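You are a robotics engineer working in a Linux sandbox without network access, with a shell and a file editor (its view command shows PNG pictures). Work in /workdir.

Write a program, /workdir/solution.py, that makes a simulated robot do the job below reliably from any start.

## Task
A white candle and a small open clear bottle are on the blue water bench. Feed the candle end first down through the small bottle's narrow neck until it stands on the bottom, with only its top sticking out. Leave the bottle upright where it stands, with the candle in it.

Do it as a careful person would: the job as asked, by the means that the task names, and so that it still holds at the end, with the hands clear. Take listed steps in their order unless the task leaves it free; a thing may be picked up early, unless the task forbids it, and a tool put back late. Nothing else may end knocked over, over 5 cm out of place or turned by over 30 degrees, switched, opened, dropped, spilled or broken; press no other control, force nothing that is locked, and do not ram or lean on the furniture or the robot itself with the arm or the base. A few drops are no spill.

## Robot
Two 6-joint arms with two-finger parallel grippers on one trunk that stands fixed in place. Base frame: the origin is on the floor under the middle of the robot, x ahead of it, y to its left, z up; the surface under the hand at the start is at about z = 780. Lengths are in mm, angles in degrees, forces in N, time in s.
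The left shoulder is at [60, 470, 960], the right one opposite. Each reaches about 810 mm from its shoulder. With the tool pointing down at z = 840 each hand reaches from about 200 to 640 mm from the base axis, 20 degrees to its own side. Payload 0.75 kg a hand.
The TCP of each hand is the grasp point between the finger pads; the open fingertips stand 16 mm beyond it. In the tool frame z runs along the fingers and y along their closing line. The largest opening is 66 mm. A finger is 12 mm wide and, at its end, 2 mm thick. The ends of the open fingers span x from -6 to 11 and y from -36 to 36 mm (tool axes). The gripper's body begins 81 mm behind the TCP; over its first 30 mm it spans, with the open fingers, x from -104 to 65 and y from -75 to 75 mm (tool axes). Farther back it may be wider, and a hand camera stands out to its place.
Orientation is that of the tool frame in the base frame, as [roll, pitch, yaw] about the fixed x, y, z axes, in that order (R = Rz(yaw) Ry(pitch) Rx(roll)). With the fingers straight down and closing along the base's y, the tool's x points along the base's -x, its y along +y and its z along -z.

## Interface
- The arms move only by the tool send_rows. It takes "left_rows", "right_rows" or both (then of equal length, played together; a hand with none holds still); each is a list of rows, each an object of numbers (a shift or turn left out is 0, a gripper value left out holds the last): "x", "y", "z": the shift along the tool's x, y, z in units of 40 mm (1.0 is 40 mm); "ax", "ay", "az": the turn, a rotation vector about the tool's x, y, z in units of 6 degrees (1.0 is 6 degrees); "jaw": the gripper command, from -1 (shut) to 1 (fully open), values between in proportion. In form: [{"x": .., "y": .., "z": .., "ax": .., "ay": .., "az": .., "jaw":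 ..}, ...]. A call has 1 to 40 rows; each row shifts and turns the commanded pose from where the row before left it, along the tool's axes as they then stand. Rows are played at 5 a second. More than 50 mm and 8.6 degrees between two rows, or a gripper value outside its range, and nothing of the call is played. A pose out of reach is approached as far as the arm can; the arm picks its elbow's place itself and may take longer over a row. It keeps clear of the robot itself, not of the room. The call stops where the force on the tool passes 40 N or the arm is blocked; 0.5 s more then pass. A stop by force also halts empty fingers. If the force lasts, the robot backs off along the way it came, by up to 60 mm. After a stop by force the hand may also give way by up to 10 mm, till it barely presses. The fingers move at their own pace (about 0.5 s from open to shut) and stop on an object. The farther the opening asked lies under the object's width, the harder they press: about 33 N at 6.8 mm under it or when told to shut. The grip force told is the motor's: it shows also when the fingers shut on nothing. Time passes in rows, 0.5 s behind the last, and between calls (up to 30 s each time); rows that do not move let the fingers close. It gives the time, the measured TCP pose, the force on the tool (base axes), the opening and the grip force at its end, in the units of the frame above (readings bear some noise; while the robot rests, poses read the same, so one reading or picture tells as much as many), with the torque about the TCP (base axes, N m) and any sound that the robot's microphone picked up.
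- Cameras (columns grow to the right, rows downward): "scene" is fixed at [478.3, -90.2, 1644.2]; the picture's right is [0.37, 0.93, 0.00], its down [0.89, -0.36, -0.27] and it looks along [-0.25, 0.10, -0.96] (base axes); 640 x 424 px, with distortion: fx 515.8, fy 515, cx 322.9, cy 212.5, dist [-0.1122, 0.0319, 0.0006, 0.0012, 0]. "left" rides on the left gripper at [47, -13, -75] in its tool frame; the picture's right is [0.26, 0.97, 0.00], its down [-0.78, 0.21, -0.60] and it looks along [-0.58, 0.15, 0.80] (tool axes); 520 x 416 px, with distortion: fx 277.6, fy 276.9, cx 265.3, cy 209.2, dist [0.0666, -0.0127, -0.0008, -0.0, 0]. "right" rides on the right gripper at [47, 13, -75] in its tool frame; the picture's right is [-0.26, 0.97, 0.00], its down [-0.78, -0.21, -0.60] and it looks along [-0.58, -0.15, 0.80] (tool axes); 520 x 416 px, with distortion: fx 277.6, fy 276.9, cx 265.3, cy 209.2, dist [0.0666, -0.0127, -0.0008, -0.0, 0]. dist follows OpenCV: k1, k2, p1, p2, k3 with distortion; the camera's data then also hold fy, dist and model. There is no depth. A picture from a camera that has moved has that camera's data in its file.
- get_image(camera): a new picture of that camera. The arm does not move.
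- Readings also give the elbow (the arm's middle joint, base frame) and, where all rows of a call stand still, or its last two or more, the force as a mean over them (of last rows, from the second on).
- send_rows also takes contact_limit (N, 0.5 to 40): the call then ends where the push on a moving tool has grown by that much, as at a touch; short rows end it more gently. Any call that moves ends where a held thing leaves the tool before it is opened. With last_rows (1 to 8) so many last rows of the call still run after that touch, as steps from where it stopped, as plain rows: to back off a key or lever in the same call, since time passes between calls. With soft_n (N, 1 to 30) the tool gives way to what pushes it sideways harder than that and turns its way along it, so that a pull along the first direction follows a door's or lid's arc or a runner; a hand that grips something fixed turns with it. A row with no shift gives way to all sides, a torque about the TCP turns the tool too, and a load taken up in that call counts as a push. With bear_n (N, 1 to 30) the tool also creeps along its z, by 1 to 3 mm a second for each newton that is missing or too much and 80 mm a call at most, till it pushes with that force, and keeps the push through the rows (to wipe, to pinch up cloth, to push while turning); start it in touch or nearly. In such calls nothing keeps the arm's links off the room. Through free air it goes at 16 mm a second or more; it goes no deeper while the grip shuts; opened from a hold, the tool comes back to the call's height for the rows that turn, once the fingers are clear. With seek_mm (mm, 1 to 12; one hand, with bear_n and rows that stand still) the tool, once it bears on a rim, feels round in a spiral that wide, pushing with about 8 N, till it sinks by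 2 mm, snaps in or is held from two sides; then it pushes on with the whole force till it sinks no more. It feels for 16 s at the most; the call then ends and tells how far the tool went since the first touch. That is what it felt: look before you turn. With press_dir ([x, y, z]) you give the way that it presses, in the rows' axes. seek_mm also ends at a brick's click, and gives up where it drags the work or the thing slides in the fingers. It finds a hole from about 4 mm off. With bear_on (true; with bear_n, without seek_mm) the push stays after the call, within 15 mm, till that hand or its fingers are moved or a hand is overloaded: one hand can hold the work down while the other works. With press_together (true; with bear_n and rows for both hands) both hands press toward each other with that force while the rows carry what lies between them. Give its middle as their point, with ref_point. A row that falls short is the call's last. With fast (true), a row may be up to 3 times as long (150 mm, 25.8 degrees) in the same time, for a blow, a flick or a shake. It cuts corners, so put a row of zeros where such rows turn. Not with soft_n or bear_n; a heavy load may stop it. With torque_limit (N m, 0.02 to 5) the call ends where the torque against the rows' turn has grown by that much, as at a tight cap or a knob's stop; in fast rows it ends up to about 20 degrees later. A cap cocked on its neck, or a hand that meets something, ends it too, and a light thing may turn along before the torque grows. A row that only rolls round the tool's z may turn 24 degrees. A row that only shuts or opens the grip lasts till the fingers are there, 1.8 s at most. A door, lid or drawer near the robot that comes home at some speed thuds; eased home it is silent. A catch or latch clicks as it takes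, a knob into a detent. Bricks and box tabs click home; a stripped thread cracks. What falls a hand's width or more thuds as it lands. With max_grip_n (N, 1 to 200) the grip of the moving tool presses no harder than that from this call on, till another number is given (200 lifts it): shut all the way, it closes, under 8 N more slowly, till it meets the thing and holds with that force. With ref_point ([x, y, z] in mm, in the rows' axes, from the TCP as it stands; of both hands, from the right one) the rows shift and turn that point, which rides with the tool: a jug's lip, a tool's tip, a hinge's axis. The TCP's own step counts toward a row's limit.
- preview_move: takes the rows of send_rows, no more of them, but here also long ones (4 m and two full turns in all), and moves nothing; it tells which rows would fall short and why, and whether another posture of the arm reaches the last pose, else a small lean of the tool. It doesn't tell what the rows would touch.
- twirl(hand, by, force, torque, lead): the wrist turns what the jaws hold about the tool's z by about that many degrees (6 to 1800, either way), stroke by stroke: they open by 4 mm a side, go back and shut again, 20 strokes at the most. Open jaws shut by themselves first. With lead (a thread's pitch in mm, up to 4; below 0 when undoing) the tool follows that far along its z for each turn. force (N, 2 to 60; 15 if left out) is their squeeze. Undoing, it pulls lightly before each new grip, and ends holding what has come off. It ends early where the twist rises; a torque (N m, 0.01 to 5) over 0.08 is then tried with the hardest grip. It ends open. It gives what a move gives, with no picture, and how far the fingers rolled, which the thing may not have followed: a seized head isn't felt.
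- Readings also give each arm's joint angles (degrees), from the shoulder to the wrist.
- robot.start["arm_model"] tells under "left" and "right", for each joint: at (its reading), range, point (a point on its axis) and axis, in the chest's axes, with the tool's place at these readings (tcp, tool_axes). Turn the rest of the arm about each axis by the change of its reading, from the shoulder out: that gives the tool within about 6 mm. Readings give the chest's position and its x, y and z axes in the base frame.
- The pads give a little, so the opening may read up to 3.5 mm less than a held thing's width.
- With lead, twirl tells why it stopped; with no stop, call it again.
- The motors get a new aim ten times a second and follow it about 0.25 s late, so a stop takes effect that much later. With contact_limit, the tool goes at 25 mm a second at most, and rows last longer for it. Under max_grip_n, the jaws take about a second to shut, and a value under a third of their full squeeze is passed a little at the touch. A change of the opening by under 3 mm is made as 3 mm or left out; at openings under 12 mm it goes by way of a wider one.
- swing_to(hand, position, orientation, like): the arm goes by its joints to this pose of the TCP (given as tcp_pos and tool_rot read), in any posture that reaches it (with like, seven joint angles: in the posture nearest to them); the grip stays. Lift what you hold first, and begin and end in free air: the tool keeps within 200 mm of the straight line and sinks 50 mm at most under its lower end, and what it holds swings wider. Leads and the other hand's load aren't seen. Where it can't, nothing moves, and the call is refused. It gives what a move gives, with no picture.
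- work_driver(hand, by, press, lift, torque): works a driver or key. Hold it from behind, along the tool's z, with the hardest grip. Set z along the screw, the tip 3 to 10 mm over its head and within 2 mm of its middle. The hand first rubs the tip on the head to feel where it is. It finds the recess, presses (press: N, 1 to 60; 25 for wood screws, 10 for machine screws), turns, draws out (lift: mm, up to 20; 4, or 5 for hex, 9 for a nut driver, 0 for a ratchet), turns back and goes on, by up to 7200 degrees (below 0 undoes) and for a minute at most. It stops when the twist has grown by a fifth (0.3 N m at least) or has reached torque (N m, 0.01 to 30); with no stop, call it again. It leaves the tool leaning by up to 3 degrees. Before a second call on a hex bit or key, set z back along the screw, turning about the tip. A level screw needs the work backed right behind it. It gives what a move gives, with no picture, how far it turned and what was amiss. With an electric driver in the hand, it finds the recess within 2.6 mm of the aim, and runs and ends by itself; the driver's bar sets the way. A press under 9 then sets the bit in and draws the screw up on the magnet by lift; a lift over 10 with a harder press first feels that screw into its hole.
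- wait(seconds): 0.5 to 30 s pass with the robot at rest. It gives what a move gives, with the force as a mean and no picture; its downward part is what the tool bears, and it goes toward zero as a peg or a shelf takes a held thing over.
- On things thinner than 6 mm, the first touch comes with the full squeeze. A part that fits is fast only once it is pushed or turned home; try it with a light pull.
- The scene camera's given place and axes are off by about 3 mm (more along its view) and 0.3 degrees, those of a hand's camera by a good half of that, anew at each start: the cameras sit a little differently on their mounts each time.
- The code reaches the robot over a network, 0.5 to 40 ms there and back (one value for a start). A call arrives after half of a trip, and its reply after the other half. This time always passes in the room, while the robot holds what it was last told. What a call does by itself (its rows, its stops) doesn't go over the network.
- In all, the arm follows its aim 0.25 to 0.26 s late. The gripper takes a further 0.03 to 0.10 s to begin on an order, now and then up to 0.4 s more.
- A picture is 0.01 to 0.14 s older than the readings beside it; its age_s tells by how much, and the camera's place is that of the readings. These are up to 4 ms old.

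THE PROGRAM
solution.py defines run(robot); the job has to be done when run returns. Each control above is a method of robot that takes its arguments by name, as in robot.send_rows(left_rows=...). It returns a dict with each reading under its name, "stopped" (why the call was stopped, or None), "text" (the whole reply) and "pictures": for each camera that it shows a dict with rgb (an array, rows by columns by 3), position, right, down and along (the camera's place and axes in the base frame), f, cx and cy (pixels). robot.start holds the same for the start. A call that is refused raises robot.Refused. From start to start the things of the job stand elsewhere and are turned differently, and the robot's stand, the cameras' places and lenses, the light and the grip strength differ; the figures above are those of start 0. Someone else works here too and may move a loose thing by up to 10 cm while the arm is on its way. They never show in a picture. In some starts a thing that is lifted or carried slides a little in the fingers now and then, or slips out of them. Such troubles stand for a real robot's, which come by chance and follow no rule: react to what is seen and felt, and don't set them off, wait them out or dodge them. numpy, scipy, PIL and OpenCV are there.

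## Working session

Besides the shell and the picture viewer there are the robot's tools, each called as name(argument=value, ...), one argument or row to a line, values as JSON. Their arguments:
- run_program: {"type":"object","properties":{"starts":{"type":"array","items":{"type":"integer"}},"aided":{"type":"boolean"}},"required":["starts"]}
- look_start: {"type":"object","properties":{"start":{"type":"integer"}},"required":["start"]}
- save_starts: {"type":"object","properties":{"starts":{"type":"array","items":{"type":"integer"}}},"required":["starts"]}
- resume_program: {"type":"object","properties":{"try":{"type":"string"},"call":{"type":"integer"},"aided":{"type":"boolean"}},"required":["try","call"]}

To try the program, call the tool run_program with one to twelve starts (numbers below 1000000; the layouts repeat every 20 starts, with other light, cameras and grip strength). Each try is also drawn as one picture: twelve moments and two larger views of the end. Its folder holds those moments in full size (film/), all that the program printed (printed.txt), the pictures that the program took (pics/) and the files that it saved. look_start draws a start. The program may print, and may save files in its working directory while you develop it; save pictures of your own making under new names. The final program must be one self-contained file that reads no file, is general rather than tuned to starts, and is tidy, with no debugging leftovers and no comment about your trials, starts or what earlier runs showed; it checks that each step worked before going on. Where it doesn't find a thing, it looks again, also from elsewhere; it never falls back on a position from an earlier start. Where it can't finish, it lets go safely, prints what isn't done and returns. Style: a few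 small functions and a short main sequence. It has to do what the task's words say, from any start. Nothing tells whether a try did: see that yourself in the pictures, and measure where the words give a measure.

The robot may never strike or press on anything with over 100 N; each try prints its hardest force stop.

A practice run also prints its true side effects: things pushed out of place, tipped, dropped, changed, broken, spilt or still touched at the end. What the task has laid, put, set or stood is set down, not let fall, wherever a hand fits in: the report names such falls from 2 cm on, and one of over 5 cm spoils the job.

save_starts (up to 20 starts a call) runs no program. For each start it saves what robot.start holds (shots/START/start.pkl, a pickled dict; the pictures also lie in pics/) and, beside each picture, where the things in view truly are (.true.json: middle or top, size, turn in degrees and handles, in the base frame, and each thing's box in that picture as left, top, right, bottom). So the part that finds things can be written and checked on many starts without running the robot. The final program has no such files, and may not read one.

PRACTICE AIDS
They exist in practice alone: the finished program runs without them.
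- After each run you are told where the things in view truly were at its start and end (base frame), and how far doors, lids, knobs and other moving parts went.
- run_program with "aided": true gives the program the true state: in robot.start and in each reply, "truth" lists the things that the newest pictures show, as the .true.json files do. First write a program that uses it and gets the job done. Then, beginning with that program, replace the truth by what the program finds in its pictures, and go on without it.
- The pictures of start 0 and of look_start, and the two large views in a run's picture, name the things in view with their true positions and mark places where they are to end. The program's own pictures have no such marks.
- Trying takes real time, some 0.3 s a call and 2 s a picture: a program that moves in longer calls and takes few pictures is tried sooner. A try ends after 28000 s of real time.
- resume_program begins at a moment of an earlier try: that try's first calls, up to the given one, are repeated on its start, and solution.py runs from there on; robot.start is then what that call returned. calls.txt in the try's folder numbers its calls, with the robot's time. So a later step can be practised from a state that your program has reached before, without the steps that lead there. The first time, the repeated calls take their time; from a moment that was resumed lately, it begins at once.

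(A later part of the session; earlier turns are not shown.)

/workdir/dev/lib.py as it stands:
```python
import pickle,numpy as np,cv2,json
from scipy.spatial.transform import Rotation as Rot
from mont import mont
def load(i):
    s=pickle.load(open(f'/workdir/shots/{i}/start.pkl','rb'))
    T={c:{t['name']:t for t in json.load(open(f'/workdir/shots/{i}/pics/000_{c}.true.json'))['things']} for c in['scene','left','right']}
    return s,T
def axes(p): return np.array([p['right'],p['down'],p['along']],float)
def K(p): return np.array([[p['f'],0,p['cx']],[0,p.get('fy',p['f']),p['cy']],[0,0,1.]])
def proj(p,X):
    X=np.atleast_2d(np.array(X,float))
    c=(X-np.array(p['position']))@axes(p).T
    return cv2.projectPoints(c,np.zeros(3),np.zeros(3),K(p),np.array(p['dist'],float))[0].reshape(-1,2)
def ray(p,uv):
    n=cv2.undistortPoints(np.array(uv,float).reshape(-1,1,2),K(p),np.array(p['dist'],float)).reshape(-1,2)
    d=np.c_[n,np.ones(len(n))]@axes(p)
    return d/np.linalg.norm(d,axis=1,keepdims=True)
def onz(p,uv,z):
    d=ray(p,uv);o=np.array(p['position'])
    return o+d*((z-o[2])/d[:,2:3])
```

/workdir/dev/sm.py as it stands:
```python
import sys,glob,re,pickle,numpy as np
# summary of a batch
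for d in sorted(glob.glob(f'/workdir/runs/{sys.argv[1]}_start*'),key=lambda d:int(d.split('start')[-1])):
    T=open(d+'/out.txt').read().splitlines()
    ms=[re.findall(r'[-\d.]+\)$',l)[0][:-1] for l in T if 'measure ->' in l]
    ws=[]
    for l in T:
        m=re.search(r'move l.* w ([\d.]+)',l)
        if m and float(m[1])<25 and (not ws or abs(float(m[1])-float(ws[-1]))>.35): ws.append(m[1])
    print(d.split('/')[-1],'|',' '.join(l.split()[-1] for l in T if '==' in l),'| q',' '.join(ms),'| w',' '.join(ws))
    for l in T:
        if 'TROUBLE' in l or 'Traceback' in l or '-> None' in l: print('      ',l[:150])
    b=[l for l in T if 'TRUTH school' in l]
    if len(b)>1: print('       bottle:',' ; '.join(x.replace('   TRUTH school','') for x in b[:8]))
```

```bash
cd /workdir; ls; cd dev; python3 sm.py 039; awk 'length>120' main.py; wc -l main.py
```

```text
dev
pics
runs
shots
solution.py
start0
039_start3022 | survey make_room pick stand_up put_back survey make_room pick stand_up feed let_go | q 0.99 1.00 1.00 0.95 0.84 0.80 0.74 0.65 0.89 | w 19.2 17.0
       20 TROUBLE stopped in row 5 (left hand): the held thing left the tool; the commanded pose is now the measured one
039_start3087 | survey make_room pick stand_up feed let_go | q 0.93 0.98 0.99 0.92 0.86 0.82 0.59 0.54 0.78 | w 19.2
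039_start3106 | survey make_room pick stand_up put_back survey make_room pick stand_up feed let_go | q 1.00 0.98 0.96 0.83 0.70 0.71 0.49 1.00 | w 19.4 16.9
       19 TROUBLE stopped in row 6 (left hand): the held thing left the tool; the commanded pose is now the measured one
039_start3139 | survey make_room pick stand_up feed let_go | q 0.85 0.81 0.81 0.91 0.73 0.76 0.59 0.97 | w 19.2
039_start3149 | survey make_room pick stand_up feed let_go | q 0.99 1.00 0.95 0.85 0.85 0.77 0.78 0.95 | w 19.2
039_start3165 | survey make_room pick stand_up feed let_go | q 0.96 0.99 0.99 0.95 0.84 0.75 0.72 0.78 0.81 | w 19.2
039_start3180 | survey make_room pick stand_up feed let_go | q 0.96 1.00 0.95 0.87 0.85 0.78 0.76 0.68 0.63 0.68 0.63 0.64 0.92 | w 19.3
039_start3299 | survey make_room pick stand_up feed let_go | q 0.89 0.88 0.82 0.84 0.84 0.72 0.78 1.00 | w 19.1
642 main.py
```

```bash
cd /workdir/dev; sed -n 1,330p main.py
```

```text
"""Feeds a candle, end first, into a small bottle: one hand holds it, the other hand's camera guides it."""
import cv2
import numpy as np
from scipy.ndimage import map_coordinates
from scipy.spatial.transform import Rotation

UP = np.array([0.0, 0.0, 1.0])
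BENCH, FLOOR, RIM = 780.0, 784.0, 940.0  # heights of the bench, the bottle's inner bottom and its mouth
CANDLE = np.array([[0, 0], [0, 10.5], [184, 10.5], [202, 2], [202, 0]])  # (way along the axis, radius)
BOTTLE = np.array([[0, 0], [0, 32.6], [110, 32.6], [138, 20], [160, 20], [160, 0]])
LOOKS = {  # logarithmic colour against the bench's, and how far red-to-green and green-to-blue may stray from it
    "bench": ((0, 0, 0), (0.15, 0.12)),
    "wax": ((0.21, 0, -0.07), (0.13, 0.18)),
    "glass": ((0.055, 0, -0.085), (0.11, 0.06)),
}
HOLD = 176.0  # from the candle's flat end to the fingers, which so stay above the bottle's mouth
LEAN = 0.14  # slope of the fingers toward the wick as they take the candle
JOINTS = [0, 1, 3, 4, 5, 6]
PLAY = np.radians([0.1, 1.1, 0.38, 0.1, 0.14, 0.1])  # by how much friction keeps each joint behind its aim


class Trouble(Exception):
    """A step did not work."""


# ---------------------------------------------------------------- geometry

def unit(vector):
    return np.asarray(vector, float) / np.linalg.norm(vector, axis=-1, keepdims=True)


def apart(a, b):
    """Level distance between two points."""
    return np.hypot(*(a - b)[:2])


def heading(degrees):
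    return np.array([np.cos(np.radians(degrees)), np.sin(np.radians(degrees)), 0.0])


def bearing(vector):
    return np.degrees(np.arctan2(vector[1], vector[0]))


def turn(vector):
    return Rotation.from_rotvec(vector).as_matrix()


def turn_vector(rotation):
    return Rotation.from_matrix(rotation).as_rotvec()


def swing(a, b):
    """The least rotation that takes direction a to direction b."""
    return Rotation.from_quat(np.r_[np.cross(a, b), 1 + a @ b]).as_matrix()


def frame(z, x):
    """The tool's axes, with the fingers along z and the camera on the side of x."""
    y = unit(np.cross(z, x))
    return np.c_[np.cross(y, unit(z)), y, unit(z)]


# ---------------------------------------------------------------- seeing

def likeness(logs, burnt, colour, spread):
    """How near each pixel is to the colour, whatever its brightness; a burnt-out channel may truly be brighter."""
    off = logs - colour
    off += burnt * (off.max(2, keepdims=True) - off)
    return np.exp(-((np.diff(off) / spread) ** 2).sum(2))


class View:
    """A picture with its camera, and layers that tell how much each pixel looks like bench, wax or glass."""

    def __init__(self, picture, slack):
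        self.slack = slack  # degrees by which the camera's given axes may be off
        self.eye = np.array(picture["position"], float)
        self.axes = np.array([picture[key] for key in ("right", "down", "along")], float)
        self.focal = np.array([picture["f"], picture.get("fy", picture["f"])])
        self.centre = np.array([picture["cx"], picture["cy"]])
        self.dist = np.array(picture.get("dist", np.zeros(5)), float)
        rgb = np.float32(picture["rgb"])
        rgb, burnt = (cv2.GaussianBlur(part, (0, 0), 0.8) for part in (rgb, np.clip((rgb - 242) / 8, 0, 1)))
        logs = np.log(rgb / self.bench_colour(rgb) + 0.03)
        lit = np.clip((logs[..., 1] + 0.95) / 0.4, 0, 1)
        self.layers = {name: lit * likeness(logs, burnt, *look) for name, look in LOOKS.items()}

    def bench_colour(self, rgb):
        """The colour that this camera, with its exposure and cast, gives the lit middle of the bench."""
        pixels = self.project(np.mgrid[280:521:4, -400:401:4, BENCH:BENCH + 1].reshape(3, -1).T)
        column, row = pixels[((pixels > 0) & (pixels < rgb.shape[1::-1])).all(1)].astype(int).T
        colours = rgb[row, column] + 0.5
        colours = colours[colours.max(1) < 248]
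        if len(colours) < 100:
            raise Trouble("the camera does not see the bench")
        colours = colours[colours[:, 1] > 0.6 * np.percentile(colours[:, 1], 90)]
        colours = colours[np.argsort(colours[:, 0] / colours[:, 2])[:int(len(colours) * 0.7)]]  # not glare, nor wax
        return np.median(colours[:, 1]) * np.median(colours / colours[:, 1:2], axis=0)

    def project(self, points):
        seen = (points - self.eye) @ self.axes.T
        xy = seen[..., :2] / np.maximum(seen[..., 2:], 1)
        r2 = np.minimum((xy ** 2).sum(-1, keepdims=True), 2)
        k1, k2, p1, p2, k3 = self.dist
        skew = np.array([p2, p1])
        xy = xy * (1 + r2 * (k1 + r2 * (k2 + r2 * k3)) + 2 * (xy @ skew)[..., None]) + r2 * skew
        return xy * self.focal + self.centre

    def sample(self, layer, points):
        """The layer's values at points in space; NaN outside the picture."""
        pixels = self.project(points)
        return map_coordinates(self.layers[layer], [pixels[..., 1], pixels[..., 0]], order=1, cval=np.nan)

    def patches(self, layer, height):
        """Middle, long axis, length and breadth of each patch in the layer, were it lying at that height."""
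        mask = cv2.morphologyEx(np.uint8(self.layers[layer] > 0.5), cv2.MORPH_OPEN, np.ones((3, 3)))
        for contour in cv2.findContours(mask, cv2.RETR_LIST, cv2.CHAIN_APPROX_NONE)[0]:
            if cv2.contourArea(contour) > 150:
                flat = cv2.undistortPoints((contour - self.centre) / self.focal, np.eye(3), self.dist)[:, 0]
                rays = np.c_[flat, np.ones(len(flat))] @ self.axes
                points = self.eye + rays * (height - self.eye[2]) / np.minimum(rays[:, 2:], -0.05)
                middle, sides, angle = cv2.minAreaRect(np.float32(points[:, :2]))
                if 150 < middle[0] < 600 and abs(middle[1]) < 500:
                    yield np.r_[middle, height], heading(angle + 90 * (sides[1] > sides[0])), max(sides), min(sides)


def outline(profile, base, axis, eye):
    """Points and outward normals on the silhouette of a round thing, as seen from the eye."""
    along = (eye - base) @ axis
    across = eye - base - along * axis
    off, u = np.linalg.norm(across), unit(across)
    v = np.cross(axis, u)
    steps = np.diff(profile, axis=0)
    faces = unit(np.c_[-steps[:, 1], steps[:, 0]])
    points, tangents = [], []
    for (s, r), step, (ns, nr) in zip(profile, steps, faces):
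        cos = (r * nr - (along - s) * ns) / (off * nr) if nr else 2
        for side in (-1, 1) if abs(cos) < 1 else ():
            ray = cos * u + side * np.sqrt(1 - cos ** 2) * v
            k = np.arange(2, step[0], 4)[:, None] / step[0]
            points.append(base + (s + k * step[0]) * axis + (r + k * step[1]) * ray)
            tangents.append(side * (0 * k + step[0] * axis + step[1] * ray))
    for (s, r), before, after in zip(profile[1:], faces, faces[1:]):
        angle = np.linspace(0, 2 * np.pi, int(20 * r ** 0.4), endpoint=False)[:, None]
        ray = np.cos(angle) * u + np.sin(angle) * v
        facing = [(along - s) * ns + (off * np.cos(angle[:, 0]) - r) * nr > 0 for ns, nr in (before, after)]
        edge = (facing[0] != facing[1]) & (before[0] < after[0])
        points.append((base + s * axis + r * ray)[edge])
        tangents.append((np.cross(axis, ray) * np.where(facing[0], -1, 1)[:, None])[edge])
    points = np.vstack(points)
    return points, unit(np.cross(points - eye, np.vstack(tangents)))


def edges(view, layer, points, normals, reach):
    """How many pixels outside each outline point the layer falls most steeply, by how much, and a pixel's size."""
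    pixel = np.linalg.norm(points - view.eye, axis=1) / view.focal[0]
    t = np.arange(-reach - 2.5, reach + 2.6, 0.5)
    line = view.sample(layer, points[:, None] + (normals * pixel[:, None])[:, None] * t[:, None])
    fall = np.nan_to_num(line[:, :-10] - line[:, 10:]) + np.nan_to_num(line[:, 3:-7] - line[:, 7:-3])
    peak = fall.max(1, keepdims=True)
    near = np.abs(np.arange(fall.shape[1]) - fall.argmax(1)[:, None]) < 5
    weight = np.maximum(fall - 0.7 * peak, 0) * near + 1e-9
    return weight @ t[5:-5] / weight.sum(1), np.where(np.isnan(line[:, len(t) // 2]), np.nan, peak[:, 0] / 2), pixel


def rough_fit(views, layer, profile, base, axis, pivot, sigma):
    """The shift and turn, sought at random, that put most of the layer inside the outline and least outside."""
    random, best, width = np.random.default_rng(0), np.zeros((1, 6)), sigma
    shapes = [[part[::2] for part in outline(profile, base, axis, view.eye)] for view in views]
    for gap in (6, 5, 4, 3):
        tries = best[0] + random.normal(size=(700, 6)) * width
        rots, score = turn(tries[:, 3:]).transpose(0, 2, 1), -0.008 * ((tries / sigma) ** 2).sum(1)
        for view, (points, normals) in zip(views, shapes):
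            depth = np.minimum(gap * np.linalg.norm(points - view.eye, axis=1) / view.focal[0], profile[1, 1])
            inner, outer = (view.sample(layer, (points + k * depth[:, None] * normals - pivot) @ rots + pivot
                                        + tries[:, None, :3]) for k in (-1, 1))
            score += np.nan_to_num(inner - outer).mean(1)
        best = tries[np.argsort(-score)[:25]]
        width = 0.7 * best.std(0) + 0.03 * sigma
    return best[0]


def fit(views, layer, profile, base, axis, pivot, shift, degrees):
    """Shifts a round thing and turns it about the pivot, by about so much, till its outline lies on the edges.

    Gives its base, its axis, and the share of its outline that matches."""
    sigma = np.r_[np.broadcast_to(shift, 3), np.radians(np.broadcast_to(degrees, 3))]
    x = rough_fit(views, layer, profile, base, axis, pivot, sigma)
    for reach in (8, 6, 4, 3, 3):
        rot, centre = turn(x[3:]), pivot + x[:3]
        rows, gaps, shares = [], [], []
        for view in views:
            points, normals = outline(profile, rot @ (base - pivot) + centre, rot @ axis, view.eye)
            gap, strength, pixel = edges(view, layer, points, normals, reach)
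            found = strength > 0.2
            rows.append((np.c_[normals, np.cross(points - centre, normals)] / pixel[:, None])[found])
            gaps.append(gap[found])
            shares.append((found & (np.abs(gap) < 1.5)).sum() / max(np.isfinite(strength).sum(), len(gap) / 2))
        rows, gaps, change = np.vstack(rows), np.concatenate(gaps), np.zeros(6)
        for _ in range(4):
            weighted = rows.T / (1 + ((gaps - rows @ change) / (reach / 3)) ** 2)
            change = np.linalg.solve(weighted @ rows + np.diag(sigma ** -2), weighted @ gaps - x / sigma ** 2)
        x = x + change
    rot = turn(x[3:])
    return rot @ (base - pivot) + pivot + x[:3], rot @ axis, min(shares)


def either_way(view, middle, way):
    """The fits of a candle lying about there, with its wick the one way and the other."""
    shift, degrees = [6, 6, 3 * view.slack], [view.slack, view.slack, 2]
    return [fit([view], "wax", CANDLE, middle - 98 * axis, axis, middle, shift, degrees) for axis in (way, -way)]


def find_candle(view):
    """The flat end and the direction to the wick of the lying candle, or None."""
    fits = [found for middle, way, length, breadth in view.patches("wax", BENCH + 9)
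            if 150 < length < 280 and 10 < breadth < 40 for found in either_way(view, middle, way)]
    if not fits:
        return None
    base, axis, _ = best = max(fits, key=lambda found: found[2])
    base, axis, match = max([best] + either_way(view, base + 98 * axis, axis), key=lambda found: found[2])
    return (np.r_[base[:2], BENCH + 9], unit(axis * [1, 1, 0])) if match > 0.9 else None


def find_bottle(view):
    """The foot of the standing bottle, or None."""
    fits = [fit([view], "glass", BOTTLE, middle - 75 * UP, UP, middle, [10, 10, 3 * view.slack], view.slack)
            for middle, _, length, breadth in view.patches("glass", BENCH + 75)
            if 50 < length < 320 and 45 < breadth < 130]
    foot, _, match = max(fits, key=lambda found: found[2], default=(None, None, 0))
    return np.r_[foot[:2], BENCH] if match > 0.55 else None


# ---------------------------------------------------------------- moving

class Arm:
    """One arm: straight moves that allow for the joints' friction, its fingers and its camera."""

    def __init__(self, robot, name):
        model, chest = robot.start["arm_model"][name], np.array(robot.start["chest position"])
        self.robot, self.name, self.side = robot, name, 1 if name == "left" else -1
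        self.zero, self.limits = np.radians(model["at"])[JOINTS], np.radians(model["range"])[JOINTS].T
        self.points, self.axes = np.array(model["point"])[JOINTS] + chest, unit(np.array(model["axis"])[JOINTS])
        self.tool = np.array(model["tcp"]) + chest, Rotation.from_matrix(np.transpose(model["tool_axes"])).as_matrix()
        self.shoulder, self.lead, self.trail = self.points[1], np.zeros(6), []
        self.read(robot.start)

    def read(self, reply):
        self.joints = np.radians(reply[self.name + "_joint angles"])[JOINTS]
        self.pos = np.array(reply[self.name + "_tcp_pos"], float)
        self.rot = Rotation.from_euler("xyz", reply[self.name + "_tool_rot"], degrees=True).as_matrix()
        self.width = reply[self.name + "_gripper_width"]

    def chain(self, joints):
        """The tool's place and axes, and the joints' places and axes."""
        rot, shift, points, axes = np.eye(3), np.zeros(3), [], []
        for point, axis, step in zip(self.points, self.axes, turn(self.axes * (joints - self.zero)[:, None])):
            points.append(rot @ point + shift)
            axes.append(rot @ axis)
            rot, shift = rot @ step, shift + rot @ (point - step @ point)
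        return rot @ self.tool[0] + shift, rot @ self.tool[1], np.array(points), np.array(axes)

    def solve(self, pos, rot, joints):
        for _ in range(40):
            now_pos, now_rot, points, axes = self.chain(joints)
            error = np.r_[pos - now_pos, 200 * turn_vector(rot @ now_rot.T)]
            if np.linalg.norm(error) < 0.05:
                return joints
            slope = np.c_[np.cross(axes, now_pos - points), 200 * axes]
            step = np.linalg.solve(slope @ slope.T + 25 * np.eye(6), slope @ error)
            joints = np.clip(joints + step * min(1, 0.3 / np.abs(step).max()), *(self.limits + [[0.05], [-0.05]]))
        raise Trouble(f"the {self.name} arm does not reach {pos.round()}")

    def path(self, pos, rot, step):
        """Joint angles along the straight way to the pose."""
        start_pos, start_rot = self.chain(self.joints)[:2]
        vector, path = turn_vector(rot @ start_rot.T), [self.joints]
        count = int(max(np.linalg.norm(pos - start_pos) / step, np.degrees(np.linalg.norm(vector)) / 6)) + 1
        for k in np.arange(1, count + 1) / count:
            path.append(self.solve(start_pos + k * (pos - start_pos), turn(k * vector) @ start_rot, path[-1]))
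        return path[1:]

    def rows(self, path):
        """Rows that aim each joint a little ahead of the path, the way it is going."""
        at, aims = self.joints, [self.joints + self.lead]
        for joints in path:
            going = np.abs(joints - at) > np.radians(0.08)
            self.lead = np.where(going, np.sign(joints - at) * PLAY, self.lead)
            aims += [at + self.lead] * (len(aims) == 1)
            at = np.where(going, joints, at)
            aims.append(at + self.lead)
        poses = [self.chain(aim)[:2] for aim in aims]
        for (pos, rot), (next_pos, next_rot) in zip(poses, poses[1:]):
            vector = turn_vector(rot.T @ next_rot)
            count = int(max(np.linalg.norm(next_pos - pos) / 48, np.degrees(np.linalg.norm(vector)) / 8.3)) + 1
            for k in range(count):
                values = np.r_[(next_pos - pos) @ rot @ turn(vector * k / count) / 40, np.degrees(vector) / 6] / count
                yield dict(zip(("x", "y", "z", "ax", "ay", "az"), values.tolist()))
        yield {"x": 0.0}

    def send(self, rows):
        for first in range(0, len(rows), 40):
            try:
                reply = self.robot.send_rows(**{self.name + "_rows": rows[first:first + 40]})
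            except self.robot.Refused as refusal:
                raise Trouble(refusal) from refusal
            self.read(reply)
            if reply["stopped"]:
                self.lead = np.zeros(6)
                raise Trouble(reply["stopped"])

    def move(self, pos, rot=None, within=15.0, step=25.0):
        """Goes straight to the pose, and corrects till it is that near."""
        pos, rot = np.asarray(pos, float), self.rot if rot is None else rot
        for _ in range(3):
            self.send(list(self.rows(self.path(pos, rot, step))))
            if np.linalg.norm(self.pos - pos) < within:
                return

    def rise(self, height):
        pos = np.r_[self.pos[:2], height]
        if self.pos[2] < height - 4:
            self.move(pos, self.leant(pos, self.rot) if self.rot[2, 2] < -0.7 else self.rot)

    def creep(self, pos, rot=None):
        self.move(pos, rot, within=np.inf, step=5)

    def touch_down(self):
        """Goes down in small steps till the tool follows no more, and then stops pressing."""
```

```bash
cd /workdir/dev; sed -n 331,700p main.py
```

```text
        for _ in range(10):
            height = self.pos[2]
            self.creep(self.pos - 4 * UP)
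            if self.pos[2] > height - 1.2:
                return self.send([dict(zip("xyz", (4 * UP @ self.rot / 40).tolist()))])
        raise Trouble("the hand met nothing on its way down")

    def open(self, width):
        self.send([{"jaw": width / 33 - 1}])

    def holds(self):
        return 14 < self.width < 24

    def look(self):
        return View(self.robot.get_image(camera=self.name)["pictures"][self.name], 3.0)

    def spare(self, pos, fingers):
        """How much easy reach is left with the tool there and its fingers pointing that way."""
        return 580 - np.linalg.norm(pos - 200 * fingers - self.shoulder, axis=-1)

    def leant(self, pos, rot):
        """These axes of the tool, leant outward as far as it takes to reach pos with ease."""
        hinge = unit(np.cross(pos - self.shoulder, UP))
        leans = [turn(hinge * angle) @ rot for angle in np.radians(range(0, 50, 3))]
        return next((lean for lean in leans if self.spare(pos, lean[:, 2]) > 0), leans[-1])

    def roll(self):
        """Where the camera is round the hanging tool, from outward; the wrist cannot pass outward."""
        return (bearing(self.rot[:, 0]) - bearing(self.pos - self.shoulder)) % 360

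    def downward(self, pos, way):
        """The tool's axes for taking a thing at pos, with the camera as nearly toward way as the wrist allows."""
        outward, roll = bearing(pos - self.shoulder), self.roll()
        way = heading(outward + np.clip(roll + (bearing(way) - outward - roll + 180) % 360 - 180, 13, 347))
        return frame(LEAN * way - UP, way)

    def park(self, x=260, y=330):
        pos = np.array([x, self.side * y, 1080.0])
        if np.linalg.norm(self.pos - pos) > 20:
            self.rise(1030)
            self.move(pos, frame(-UP, self.shoulder - pos))


# ---------------------------------------------------------------- the job

def views_of_bench(robot, arms):
    """The fixed camera's view, then views from the hands at several places."""
    yield View(robot.get_image(camera="scene")["pictures"]["scene"], 0.5)
    for y in (250, 120):
        for arm in arms:
            arm.park(200, y)
            yield arm.look()


def survey(robot, arms):
    """The bottle's foot, the lying candle (None if there is none), and the view that showed the candle."""
    bottle = candle = shown = None
    for arm in arms:
        arm.park()
    for view in views_of_bench(robot, arms):
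        bottle = find_bottle(view) if bottle is None else bottle
        if candle is None:
            candle, shown = find_candle(view), view
        if bottle is not None and candle is not None:
            break
    for arm in arms:
        arm.park()
    if bottle is None:
        raise Trouble("no standing bottle is to be seen")
    return bottle, candle, shown


def watch(watcher, bottle, angle):
    """A view of the bottle from aside, set right by the bottle's standing upright; None if it is not there."""
    way = heading(-watcher.side * angle)
    place = bottle - 190 * way + 280 * UP
    if np.linalg.norm(watcher.pos - place) > 15:
        watcher.move(place, watcher.leant(place, frame(0.18 * way - UP, -way)))
    view = watcher.look()
    foot, axis, match = fit([view], "glass", BOTTLE, bottle, UP, watcher.pos, 6, 4)
    level = swing(axis, UP)
    if match < 0.45 or apart(watcher.pos + level @ (foot - watcher.pos), bottle) > 35:
        return None
    view.eye, view.axes = bottle + level @ (view.eye - foot), view.axes @ level.T
    return view


def watch_twice(watcher, bottle):
    """Two such views from different sides, the nearer first."""
    angles = sorted((10, 60), key=lambda angle: apart(watcher.pos, bottle - 190 * heading(-watcher.side * angle)))
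    views = [watch(watcher, bottle, angle) for angle in angles]
    return None if None in views else views


def room(holder, grip, axis, bottle):
    """By how much the hand can take the lying candle at grip, within reach and with its body clear of the bottle."""
    x, y = (bottle - grip) @ axis, (bottle - grip) @ np.cross(UP, axis)
    gap = np.hypot(np.maximum(np.abs(x + 27) - 90, 0), np.maximum(np.abs(y) - 75, 0)) - 45
    return np.minimum(gap, holder.spare(grip, unit(LEAN * axis - UP)))


def close_look(holder, base, axis):
    """The lying candle as the hand's camera sees it, and the rotation that takes out the hand's unread tilt."""
    seen, way, match = fit([holder.look()], "wax", CANDLE, base, axis, holder.pos, 8, 4)
    if match < 0.5 or apart(seen + 100 * way, base + 100 * axis) > 45:
        raise Trouble("the candle is not where it was")
    level = swing(way, unit(way * [1, 1, 0]))
    return holder.pos + level @ (seen - holder.pos), level @ way, level


def approach(holder, watcher, candle, bottle, hold):
    """Brings the open fingers down round their place on the candle, look by look; gives the candle as last seen."""
    (base, axis), level = candle, np.eye(3)
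    if room(holder, base + hold * axis, axis, bottle) < 0:
        raise Trouble("the hand has no room to take the candle")
    holder.open(46)
    for height in (980, 865, 820, 820, 820):
        pos = np.r_[(base + hold * axis)[:2], height]
        rot = level.T @ holder.downward(pos, axis)
        holder.move(pos, holder.leant(pos, rot) if height > 850 else rot, within=15 if height > 850 else 3)
        if height > RIM and watch(watcher, bottle, 60) is None:
            raise Trouble("the bottle is not where it was")
        base, axis, level = close_look(holder, base, axis)
        if height < 850 and apart(base + hold * axis, holder.pos) < 5:
            break
    holder.creep(np.r_[(base + hold * axis)[:2], BENCH + 20], rot)
    return base, axis


def pick(holder, watcher, candle, bottle, hold):
    """Grips the lying candle that far from its flat end, the fingertips at the bench; begins the hand's trail."""
    base, axis = approach(holder, watcher, candle, bottle, hold)
    holder.touch_down()
    if abs((holder.pos - base) @ axis - hold) > 6 or holder.pos[2] > base[2] + 21:
        raise Trouble("the fingers came down beside their place on the candle")
    if apart(close_look(holder, base, axis)[0], base) > 15:
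        raise Trouble("the candle has moved")
    holder.open(0)
    if not holder.holds():
        raise Trouble("the fingers missed the candle")
    holder.trail = [(holder.pos, holder.rot)]


def lay_down(holder, pos, rot):
    """Sets the held candle down on the bench and leaves it."""
    holder.move(pos + 18 * UP, rot, within=5)
    holder.creep(pos + 4 * UP, rot)
    holder.touch_down()
    holder.open(46)
    holder.rise(980)


def free_shift(holder, candle, bottle, view, holds):
    """A short shift that brings the candle onto free bench, with room for the hand at each of these holds."""
    base, axis = candle
    shifts = np.mgrid[-150:151:10, -150:151:10, 0:1].reshape(3, -1).T
    spots = shifts[:, None] + np.mgrid[-10:211:10, -25:26:10].reshape(2, -1).T @ [axis, np.cross(UP, axis)]
    own = (np.abs(spots @ axis - 100) < 115) & (np.abs(spots @ np.cross(UP, axis)) < 26)
    taken = 1 - (own | (view.sample("bench", base + spots) > 0.4)).mean(1)
    lack = sum(np.maximum(15 - room(holder, base + shifts + hold * axis, axis, bottle), 0) for hold in holds)
    return shifts[np.argmin(np.linalg.norm(shifts, axis=1) + 1000 * taken + 5 * lack)]


def make_room(holder, watcher, candle, bottle, view):
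    """Lays the candle a little aside if the hand has no room to take it by its top; gives where it then lies."""
    base, axis = candle
    holds = (HOLD, 100, 80, 120, 60, 140, 40, 25)
    first = max(holds, key=lambda hold: min(room(holder, base + hold * axis, axis, bottle), 0))
    if first == HOLD:
        return candle
    shift = free_shift(holder, candle, bottle, view, (first, HOLD))
    pick(holder, watcher, candle, bottle, first)
    pos, rot = holder.pos, holder.rot
    holder.move(pos + 20 * UP, rot, within=5)
    lay_down(holder, pos + shift, rot)
    return base + shift, axis


def stand_up(holder, bottle):
    """Lifts the candle above the bottle's mouth and turns its flat end down."""
    spot, clear = np.r_[holder.pos[:2], 1000], np.array([220, 200 * holder.side, 1060])
    # The wrist turns badly where it lies straight, so it stays bent as far as the reach allows.
    slant = -holder.side * np.interp(apart(bottle, holder.shoulder), (735, 770), (22, 10))
    rolls = np.linspace(holder.roll(), slant % 360, int(abs(slant % 360 - holder.roll()) / 60) + 1)
    poses = [(spot, holder.leant(spot, holder.rot))]
    if len(rolls) > 1:  # a wide turn is made away from the things on the bench
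        poses += [(clear, frame(-UP, heading(bearing(clear - holder.shoulder) + roll))) for roll in rolls]
    fingers = heading(bearing(bottle - holder.shoulder) + slant) + LEAN * UP
    poses += [(np.r_[spot[:2], RIM + 45 + HOLD], frame(fingers, UP))]
    for pose in poses:
        holder.move(*pose)
        holder.trail.append(pose)


def measure(views, base, axis):
    """The held candle's flat end and axis, from what the views show of it above the bottle's mouth."""
    sunk = min((RIM - base[2]) / axis[2], HOLD)
    shown = CANDLE if sunk < 0 else np.vstack([[sunk, CANDLE[1, 1]], CANDLE[2:]])
    pivot = base + (HOLD if sunk < 0 else (HOLD + sunk) / 2) * axis
    return fit(views, "wax", shown, base, axis, pivot, *((8, 5) if sunk < 0 else (4, 2)))


def next_height(base, axis, bottle):
    """To which height the candle's end may go next, going by how well it is in line with the bottle's neck."""
    off = apart(base + max(RIM - base[2], 0) * axis, bottle)
    if base[2] < RIM - 6 and off < 10:
        return base[2] - 50 if base[2] > FLOOR + 65 else FLOOR + 10 if base[2] > FLOOR + 20 else FLOOR
    if base[2] < RIM + 18 and off < 3 and axis[2] > np.cos(np.radians(2)):
        return RIM - 18
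    return RIM + 12 if off < 15 else RIM + 28


def find_bottle_again(robot, watcher):
    """The foot of a bottle that is no longer where it was."""
    watcher.park()
    bottle = next((foot for foot in map(find_bottle, views_of_bench(robot, [watcher])) if foot is not None), None)
    watcher.park()
    if bottle is None:
        raise Trouble("no standing bottle is to be seen")
    return bottle


def feed(robot, holder, watcher, bottle):
    """Brings the candle in line with the bottle and lowers it, look by look, till it stands on the bottom."""
    grip = np.array([8 * holder.rot[:, 2] - HOLD * UP, UP]) @ holder.rot  # its end and its axis in the tool's frame
    home, height = holder.pos, RIM + 45
    for _ in range(20):
        rot = swing(holder.rot @ grip[1], UP) @ holder.rot
        pos = np.r_[bottle[:2], height] - rot @ grip[0]
        if height > RIM:
            holder.rise(pos[2])
            holder.move(pos, rot, within=2 if height < RIM + 20 else 15)
        elif height > FLOOR:
            holder.creep(pos, rot)
        else:
            holder.touch_down()
        views = watch_twice(watcher, bottle)
        if views is None:
            holder.rise(home[2])
            holder.move(home)
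            bottle, height = find_bottle_again(robot, watcher), RIM + 45
            continue
        base, axis, match = measure(views, holder.pos + holder.rot @ grip[0], holder.rot @ grip[1])
        if match < 0.4:
            raise Trouble("the held candle is not to be seen over the bottle")
        grip = np.array([base - holder.pos, axis]) @ holder.rot
        if height == FLOOR and base[2] < FLOOR + 6:
            return bottle
        height = next_height(base, axis, bottle)
    raise Trouble("the candle does not go down into the bottle")


def let_go(holder):
    """Opens the fingers and draws them off the candle."""
    holder.open(66)
    holder.move(holder.pos - 70 * holder.rot[:, 2] + 10 * UP)
    holder.rise(1150)


def stands_in(watcher, bottle):
    """Whether the bottle is upright, with the candle's top as far out of it as when it stands on the bottom."""
    views = watch_twice(watcher, bottle)
    if views is None:
        return False
    base, axis, match = measure(views, np.r_[bottle[:2], FLOOR], UP)
    return match > 0.6 and abs(base[2] - FLOOR) < 8 and apart(base + (RIM - FLOOR) * axis, bottle) < 12


def put_back(holder):
    """Takes a candle that is still held back the way it came, and frees the hand."""
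    if holder.holds() and holder.trail:
        holder.rise(holder.trail[-1][0][2])
        for pose in holder.trail[:0:-1]:
            holder.move(*pose)
        lay_down(holder, *holder.trail[0])
    holder.open(66)


def attempt(robot, holder, watcher):
    """One go at the job, from whatever state the bench is in."""
    bottle, candle, view = survey(robot, (holder, watcher))
    if apart(bottle, holder.shoulder) > 780:
        raise Trouble("the bottle stands out of reach")
    if candle is not None:
        candle = make_room(holder, watcher, candle, bottle, view)
        pick(holder, watcher, candle, bottle, HOLD)
        stand_up(holder, bottle)
        bottle = feed(robot, holder, watcher, bottle)
        let_go(holder)
    if not stands_in(watcher, bottle):
        raise Trouble("the candle is not to be seen standing in the bottle")


def trouble_with(step, *args):
    """Runs the step, and gives the trouble that it ran into, if any."""
    try:
        step(*args)
    except Trouble as trouble:
        return trouble
    return None


def run(robot):
    holder, watcher = Arm(robot, "left"), Arm(robot, "right")
    for _ in range(10):
        trouble = trouble_with(attempt, robot, holder, watcher)
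        if trouble is None:
            break
        trouble_with(put_back, holder)
    trouble_with(watcher.park)
    trouble_with(holder.park)
    print(f"Not done: {trouble}." if trouble else "The candle stands in the bottle.")
```

```bash
cd /workdir/dev; grep -n -A12 "^def find_candle" main_v4.py; cat a33.py; echo ----; cat a32.py; echo ----; cat wrap.py; echo ---; cat sm.py; ls ../runs | sed 's/_start.*//' | sort | uniq -c | tr '\n' ' '
```

```text
201:def find_candle(view):
202-    """The flat end and the direction to the wick of the lying candle, or None."""
203-    shift, degrees = [6, 6, 3 * view.slack], [view.slack, view.slack, 2]
204-    fits = [fit([view], "wax", CANDLE, middle - 98 * axis, axis, middle, shift, degrees)
205-            for middle, way, length, breadth in view.patches("wax", BENCH + 9)
206-            if 150 < length < 280 and 10 < breadth < 40 for axis in (way, -way)]
207-    base, axis, match = max(fits, key=lambda found: found[2], default=(None, None, 0))
208-    return (np.r_[base[:2], BENCH + 9], unit(axis * [1, 1, 0])) if match > 0.9 else None
209-
210-
211-def find_bottle(view):
212-    """The foot of the standing bottle, or None."""
213-    fits = [fit([view], "glass", BOTTLE, middle - 75 * UP, UP, middle, [10, 10, 3 * view.slack], view.slack)
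from lib import load,np,cv2
from main import *
import glob,pickle
s,T=load(3227); v=View(s['pictures']['scene'],.5); c=find_candle(v); print(c)
px=v.project(outline(CANDLE,*c,v.eye)[0]); x,y=px.mean(0).astype(int)
a=np.ascontiguousarray(s['pictures']['scene']['rgb'][...,::-1]); b=cv2.cvtColor(np.uint8(v.layers['wax']*255),cv2.COLOR_GRAY2BGR)
cv2.imwrite('v.png',cv2.resize(np.hstack([im[y-70:y+70,x-70:x+70] for im in (a,b)]),None,fx=3,fy=3))
# margin between the right and the reversed fit, in parked scene views and in first close looks
D=[];C=[]
for d in sorted(glob.glob('../runs/02[12]_start*')+glob.glob('../runs/038_*')+glob.glob('../runs/01[146]_*')):
    if '022_start2011' in d: continue
    L=pickle.load(open(d+'/log.pkl','rb')); F=pickle.load(open(d+'/fits.pkl','rb'))
    for i in sorted({f[0] for f in F if f[1]=='wax' and L[f[0]][0]=='pic scene' and f[0]<150}):
        v=View(L[i][1]['pictures']['scene'],.5); m=sorted(fit([v],'wax',*f[2])[2] for f in F if f[0]==i and f[1]=='wax')
        if len(m)>1: D.append(m[-2:])
    for f in [f for f in F if L[f[0]][0]=='pic left' and f[0]<60 and f[4][0][0][2]>1000]:
        v=View(L[f[0]][1]['pictures']['left'],3); _,b,ax,*r=f[2]
        C.append((fit([v],'wax',CANDLE,b+200*ax,-ax,*r)[2],fit([v],'wax',*f[2])[2]))
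for A in (np.array(D),np.array(C)): print(len(A),'reversed',np.percentile(A[:,0],[0,50,100]).round(2),'right',np.percentile(A[:,1],[0,5,50]).round(2),'margin',np.percentile(A[:,1]-A[:,0],[0,5,50]).round(2))
----
import glob,os,sys
from lib import load,np,cv2
from main import *
from multiprocessing import Pool
cv2.setNumThreads(1)
TR={}
for i in range(20):
    TR[i]={k:v for c,t in load(i)[1].items() for k,v in t.items()}
def one(i):
    s,T=load(i); t=TR[i%20]; out=[]
    for cam in ('scene','left','right'):
        try: v=View(s['pictures'][cam],.5 if cam=='scene' else 3.)
        except Trouble as e: out.append((i,cam,-2,-2)); continue
        b,c=find_bottle(v),find_candle(v)
        out.append((i,cam,-1 if b is None else apart(b,np.array(t['school water bottle']['centre'])),-1 if c is None else apart(c[0]+100*c[1],np.array(t['candle']['centre']))+1000*(c[1][1]>-.9)))
    return out
ids=sorted(int(os.path.basename(d)) for d in glob.glob('/workdir/shots/*'))
R=sum(Pool(2).map(one,ids),[])
for cam in ('scene','left','right'):
    A=np.array([r[2:] for r in R if r[1]==cam])
    print(cam,'no bench',(A[:,0]==-2).sum(),*[f'| {n} found {(x>=0).sum()} err {np.percentile(x[x>=0],[50,95,100]).round() if (x>=0).any() else 0}' for n,x in zip(('bottle','candle'),A.T)])
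print([(r[0],r[1],round(r[2]),round(r[3])) for r in R if max(r[2:])>(15 if r[1]=='scene' else 45)])
----


# ======================= dev wrapper
import pickle as _pk, builtins as _bi, traceback as _tb
np.set_printoptions(precision=1, suppress=True, linewidth=200)
_LOG = []; _OUT = open('out.txt', 'w')
def _say(*a): _bi.print(len(_LOG) - 1, *a, file=_OUT, flush=True)
class _Proxy:
    def __init__(s, robot): s._r = robot; s.start = robot.start; s.Refused = robot.Refused; _LOG.append(('start', dict(robot.start))); s.last = {}
    def __getattr__(s, n):
        def f(**kw):
            r = getattr(s._r, n)(**kw); _LOG.append((('pic ' + kw['camera']) if n == 'get_image' else n, dict(r)))
            for t in r.get('truth') or []:
                if t['name'] in ('candle', 'school water bottle'):
                    v = (t['centre'], t['yaw'], t['tilt'])
                    if s.last.get(t['name']) != v and (n == 'get_image' or t['name'] != 'candle'): _say('   TRUTH', t['name'][:6], *v); s.last[t['name']] = v
            return r
        return f
def _short(x):
    if isinstance(x, np.ndarray): return str(x.round(2) * 100 if x.shape == (3,) and abs(np.linalg.norm(x) - 1) < 1e-3 else x) if x.size <= 3 else 'M'
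    if isinstance(x, (tuple, list)): return '(' + ' '.join(map(_short, x)) + ')'
    if isinstance(x, (float, np.floating)): return '%.2f' % x
    return str(x) if isinstance(x, (int, bool, np.bool_, str, type(None))) else type(x).__name__
def _trace(name, enter=False):
    g = globals()[name]
    def f(*a, **k):
        if enter: _say('==', name)
        r = g(*a, **k)
        if not enter: _say('  ', name, '->', _short(r))
        return r
    globals()[name] = f
for _n in ('find_candle', 'find_bottle', 'close_look', 'measure', 'next_height', 'stands_in'): _trace(_n)
for _n in ('survey', 'pick', 'make_room', 'stand_up', 'feed', 'let_go', 'put_back'): _trace(_n, True)
_fit = fit
def fit(views, layer, *a):
    r = _fit(views, layer, *a); _FITS.append((len(_LOG) - 1, layer, a, r, [(v.eye, v.axes) for v in views])); return r
_FITS = []
_move = Arm.move
def _mv(s, pos, rot=None, **k):
    n = len(_LOG); rot_ = s.rot if rot is None else rot
    _move(s, pos, rot, **k)
    _say('move', s.name[0], np.array(pos, float), 'calls', len(_LOG) - n, 'err', s.pos - pos, np.degrees(turn_vector(s.rot @ rot_.T)), 'w', s.width, 'F', _LOG[-1][1][s.name + '_wrist_force'], 't', _LOG[-1][1]['t'])
Arm.move = _mv
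_init = Trouble.__init__
def _ti(s, *a): _init(s, *a); _say('TROUBLE', *a)
Trouble.__init__ = _ti
_run = run
def run(robot):
    try: _run(_Proxy(robot))
    except Exception: _say(_tb.format_exc()); raise
    finally: _pk.dump(_LOG, open('log.pkl', 'wb')); _pk.dump(_FITS, open('fits.pkl', 'wb'))
---
import sys,glob,re,pickle,numpy as np
# summary of a batch
for d in sorted(glob.glob(f'/workdir/runs/{sys.argv[1]}_start*'),key=lambda d:int(d.split('start')[-1])):
    T=open(d+'/out.txt').read().splitlines()
    ms=[re.findall(r'[-\d.]+\)$',l)[0][:-1] for l in T if 'measure ->' in l]
    ws=[]
    for l in T:
        m=re.search(r'move l.* w ([\d.]+)',l)
        if m and float(m[1])<25 and (not ws or abs(float(m[1])-float(ws[-1]))>.35): ws.append(m[1])
    print(d.split('/')[-1],'|',' '.join(l.split()[-1] for l in T if '==' in l),'| q',' '.join(ms),'| w',' '.join(ws))
    for l in T:
        if 'TROUBLE' in l or 'Traceback' in l or '-> None' in l: print('      ',l[:150])
    b=[l for l in T if 'TRUTH school' in l]
    if len(b)>1: print('       bottle:',' ; '.join(x.replace('   TRUTH school','') for x in b[:8]))
      1 002       1 003       1 004       1 005       3 006      12 007       3 008      10 009       1 010       6 011       8 012       5 013       7 014       6 015       4 016       5 017       3 018       2 019       4 020      10 021      12 022       6 038       8 039 
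```

```bash
cd /workdir/dev; for b in 021 022 038; do python3 sm.py $b; done 2>&1 | cut -c1-220; nproc
```

```text
021_start1000 | survey make_room pick stand_up feed let_go | q 0.96 0.93 0.93 0.71 0.74 0.77 0.70 0.89 | w 19.2
021_start1004 | survey make_room pick pick stand_up feed let_go | q 0.85 1.00 0.99 0.99 0.86 0.77 0.77 0.57 0.84 | w 19.3
021_start1007 | survey make_room pick stand_up feed let_go | q 0.95 0.92 0.97 0.92 0.77 0.78 0.72 0.69 0.81 | w 19.4
021_start1010 | survey make_room pick stand_up feed let_go | q 0.93 0.97 0.94 0.90 0.73 0.71 0.62 1.00 | w 19.5
021_start1012 | survey make_room pick put_back survey make_room pick pick stand_up feed let_go | q 0.97 1.00 0.85 0.93 0.72 0.70 0.78 0.77 0.92 | w 19.3
       17 TROUBLE the fingers came down beside their place on the candle
021_start1014 | survey make_room pick stand_up feed let_go | q 0.92 0.96 0.97 0.93 0.77 0.71 0.63 0.57 1.00 | w 19.3 18.9
021_start1015 | survey make_room pick pick stand_up feed let_go | q 0.98 0.90 0.95 0.86 0.82 0.80 0.70 0.84 | w 19.4
021_start1016 | survey make_room pick pick stand_up feed let_go | q 0.77 0.93 0.94 0.86 0.65 0.76 0.60 0.62 0.78 | w 19.4
021_start1018 | survey make_room pick pick stand_up feed let_go | q 0.78 0.93 0.88 0.86 0.79 0.77 0.65 0.77 | w 19.2
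021_start1019 | survey make_room pick stand_up feed let_go | q 0.99 0.85 0.93 0.90 0.82 0.85 0.76 0.69 0.89 | w 19.4
022_start2001 | survey make_room pick stand_up feed let_go | q 0.94 0.95 0.96 0.74 0.76 0.73 0.68 0.81 | w 19.2
022_start2002 | survey make_room pick stand_up feed let_go | q 0.92 0.95 0.89 0.73 0.84 0.74 0.76 0.97 | w 19.4
022_start2003 | survey make_room pick stand_up feed let_go | q 0.99 0.91 0.95 0.85 0.86 0.68 0.73 0.92 | w 19.3
022_start2005 | survey make_room pick stand_up feed let_go | q 0.99 1.00 1.00 0.94 0.90 0.84 0.80 0.78 0.86 | w 19.5
022_start2006 | survey make_room pick stand_up feed let_go | q 0.99 0.97 0.99 0.91 0.88 0.84 0.70 0.62 1.00 | w 19.4
022_start2008 | survey make_room pick stand_up feed let_go | q 0.78 0.95 0.98 0.93 0.86 0.82 0.79 0.78 1.00 | w 19.4 18.6
022_start2009 | survey make_room pick stand_up put_back survey make_room pick stand_up feed let_go | q 0.91 0.97 0.93 0.82 0.86 0.68 0.59 0.78 | w 19.1 16.8
       19 TROUBLE stopped in row 6 (left hand): the held thing left the tool; the commanded pose is now the measured one
022_start2011 | survey make_room pick put_back survey make_room pick put_back survey make_room pick put_back survey make_room pick put_back survey make_room pick put_back survey make_room pick put_back survey make_room p
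       9 TROUBLE the candle is not where it was
       19 TROUBLE the candle is not where it was
       29 TROUBLE the candle is not where it was
       39 TROUBLE the candle is not where it was
       49 TROUBLE the candle is not where it was
       59 TROUBLE the candle is not where it was
       69 TROUBLE the candle is not where it was
       79 TROUBLE the candle is not where it was
       89 TROUBLE the candle is not where it was
       99 TROUBLE the candle is not where it was
022_start2012 | survey make_room pick pick stand_up feed let_go | q 0.95 1.00 0.96 0.72 0.83 0.78 0.77 1.00 | w 19.2
022_start2013 | survey make_room pick stand_up feed let_go | q 1.00 0.92 0.93 0.88 0.84 0.86 0.49 0.86 | w 19.3
022_start2017 | survey make_room pick stand_up put_back survey make_room pick pick stand_up put_back survey make_room pick stand_up put_back survey make_room pick pick stand_up feed let_go | q 0.96 0.99 0.96 0.81 0.75 0.
       21 TROUBLE stopped in row 7 (left hand): the held thing left the tool; the commanded pose is now the measured one
       65 TROUBLE stopped in row 5 (left hand): the held thing left the tool; the commanded pose is now the measured one
       86 TROUBLE stopped in row 11 (left hand): the held thing left the tool; the commanded pose is now the measured one
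022_start2020 | survey make_room pick stand_up feed let_go | q 0.95 0.95 0.92 0.85 0.74 0.80 0.59 1.00 | w 19.4
038_start2011 | survey make_room pick stand_up feed let_go | q 1.00 0.99 0.94 0.81 0.81 0.74 0.76 1.00 | w 19.6 19.2
038_start3025 | survey make_room pick stand_up feed let_go | q 1.00 0.86 0.92 0.95 0.83 0.82 0.76 0.74 0.89 | w 19.4
038_start3035 | survey make_room pick pick stand_up put_back survey make_room pick stand_up put_back survey make_room pick stand_up feed let_go | q 0.73 0.75 0.87 0.80 0.88 0.68 0.71 0.51 0.62 0.68 | w 19.2 16.8
       43 TROUBLE stopped in row 6 (left hand): the held thing left the tool; the commanded pose is now the measured one
       64 TROUBLE stopped in row 6 (left hand): the held thing left the tool; the commanded pose is now the measured one
038_start3076 | survey make_room pick pick stand_up feed let_go | q 0.75 0.95 0.92 0.67 0.81 0.81 0.62 0.76 | w 19.3
038_start3087 | survey make_room pick stand_up feed put_back survey make_room pick stand_up feed put_back survey make_room pick stand_up feed put_back survey make_room pick stand_up feed put_back survey make_room pick st
       137 TROUBLE the candle does not go down into the bottle
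       287 TROUBLE the candle does not go down into the bottle
       441 TROUBLE the candle does not go down into the bottle
       580 TROUBLE the candle does not go down into the bottle
       742 TROUBLE the candle does not go down into the bottle
       891 TROUBLE the candle does not go down into the bottle
       1032 TROUBLE the candle does not go down into the bottle
       1049 TROUBLE the bottle is not where it was
       1184 TROUBLE the candle does not go down into the bottle
       1203 TROUBLE the bottle is not where it was
038_start3106 | survey make_room pick stand_up feed let_go | q 0.91 0.98 0.95 0.81 0.99 0.99 0.98 0.99 0.96 0.95 0.81 0.83 0.72 0.59 1.00 | w 19.4
2
```

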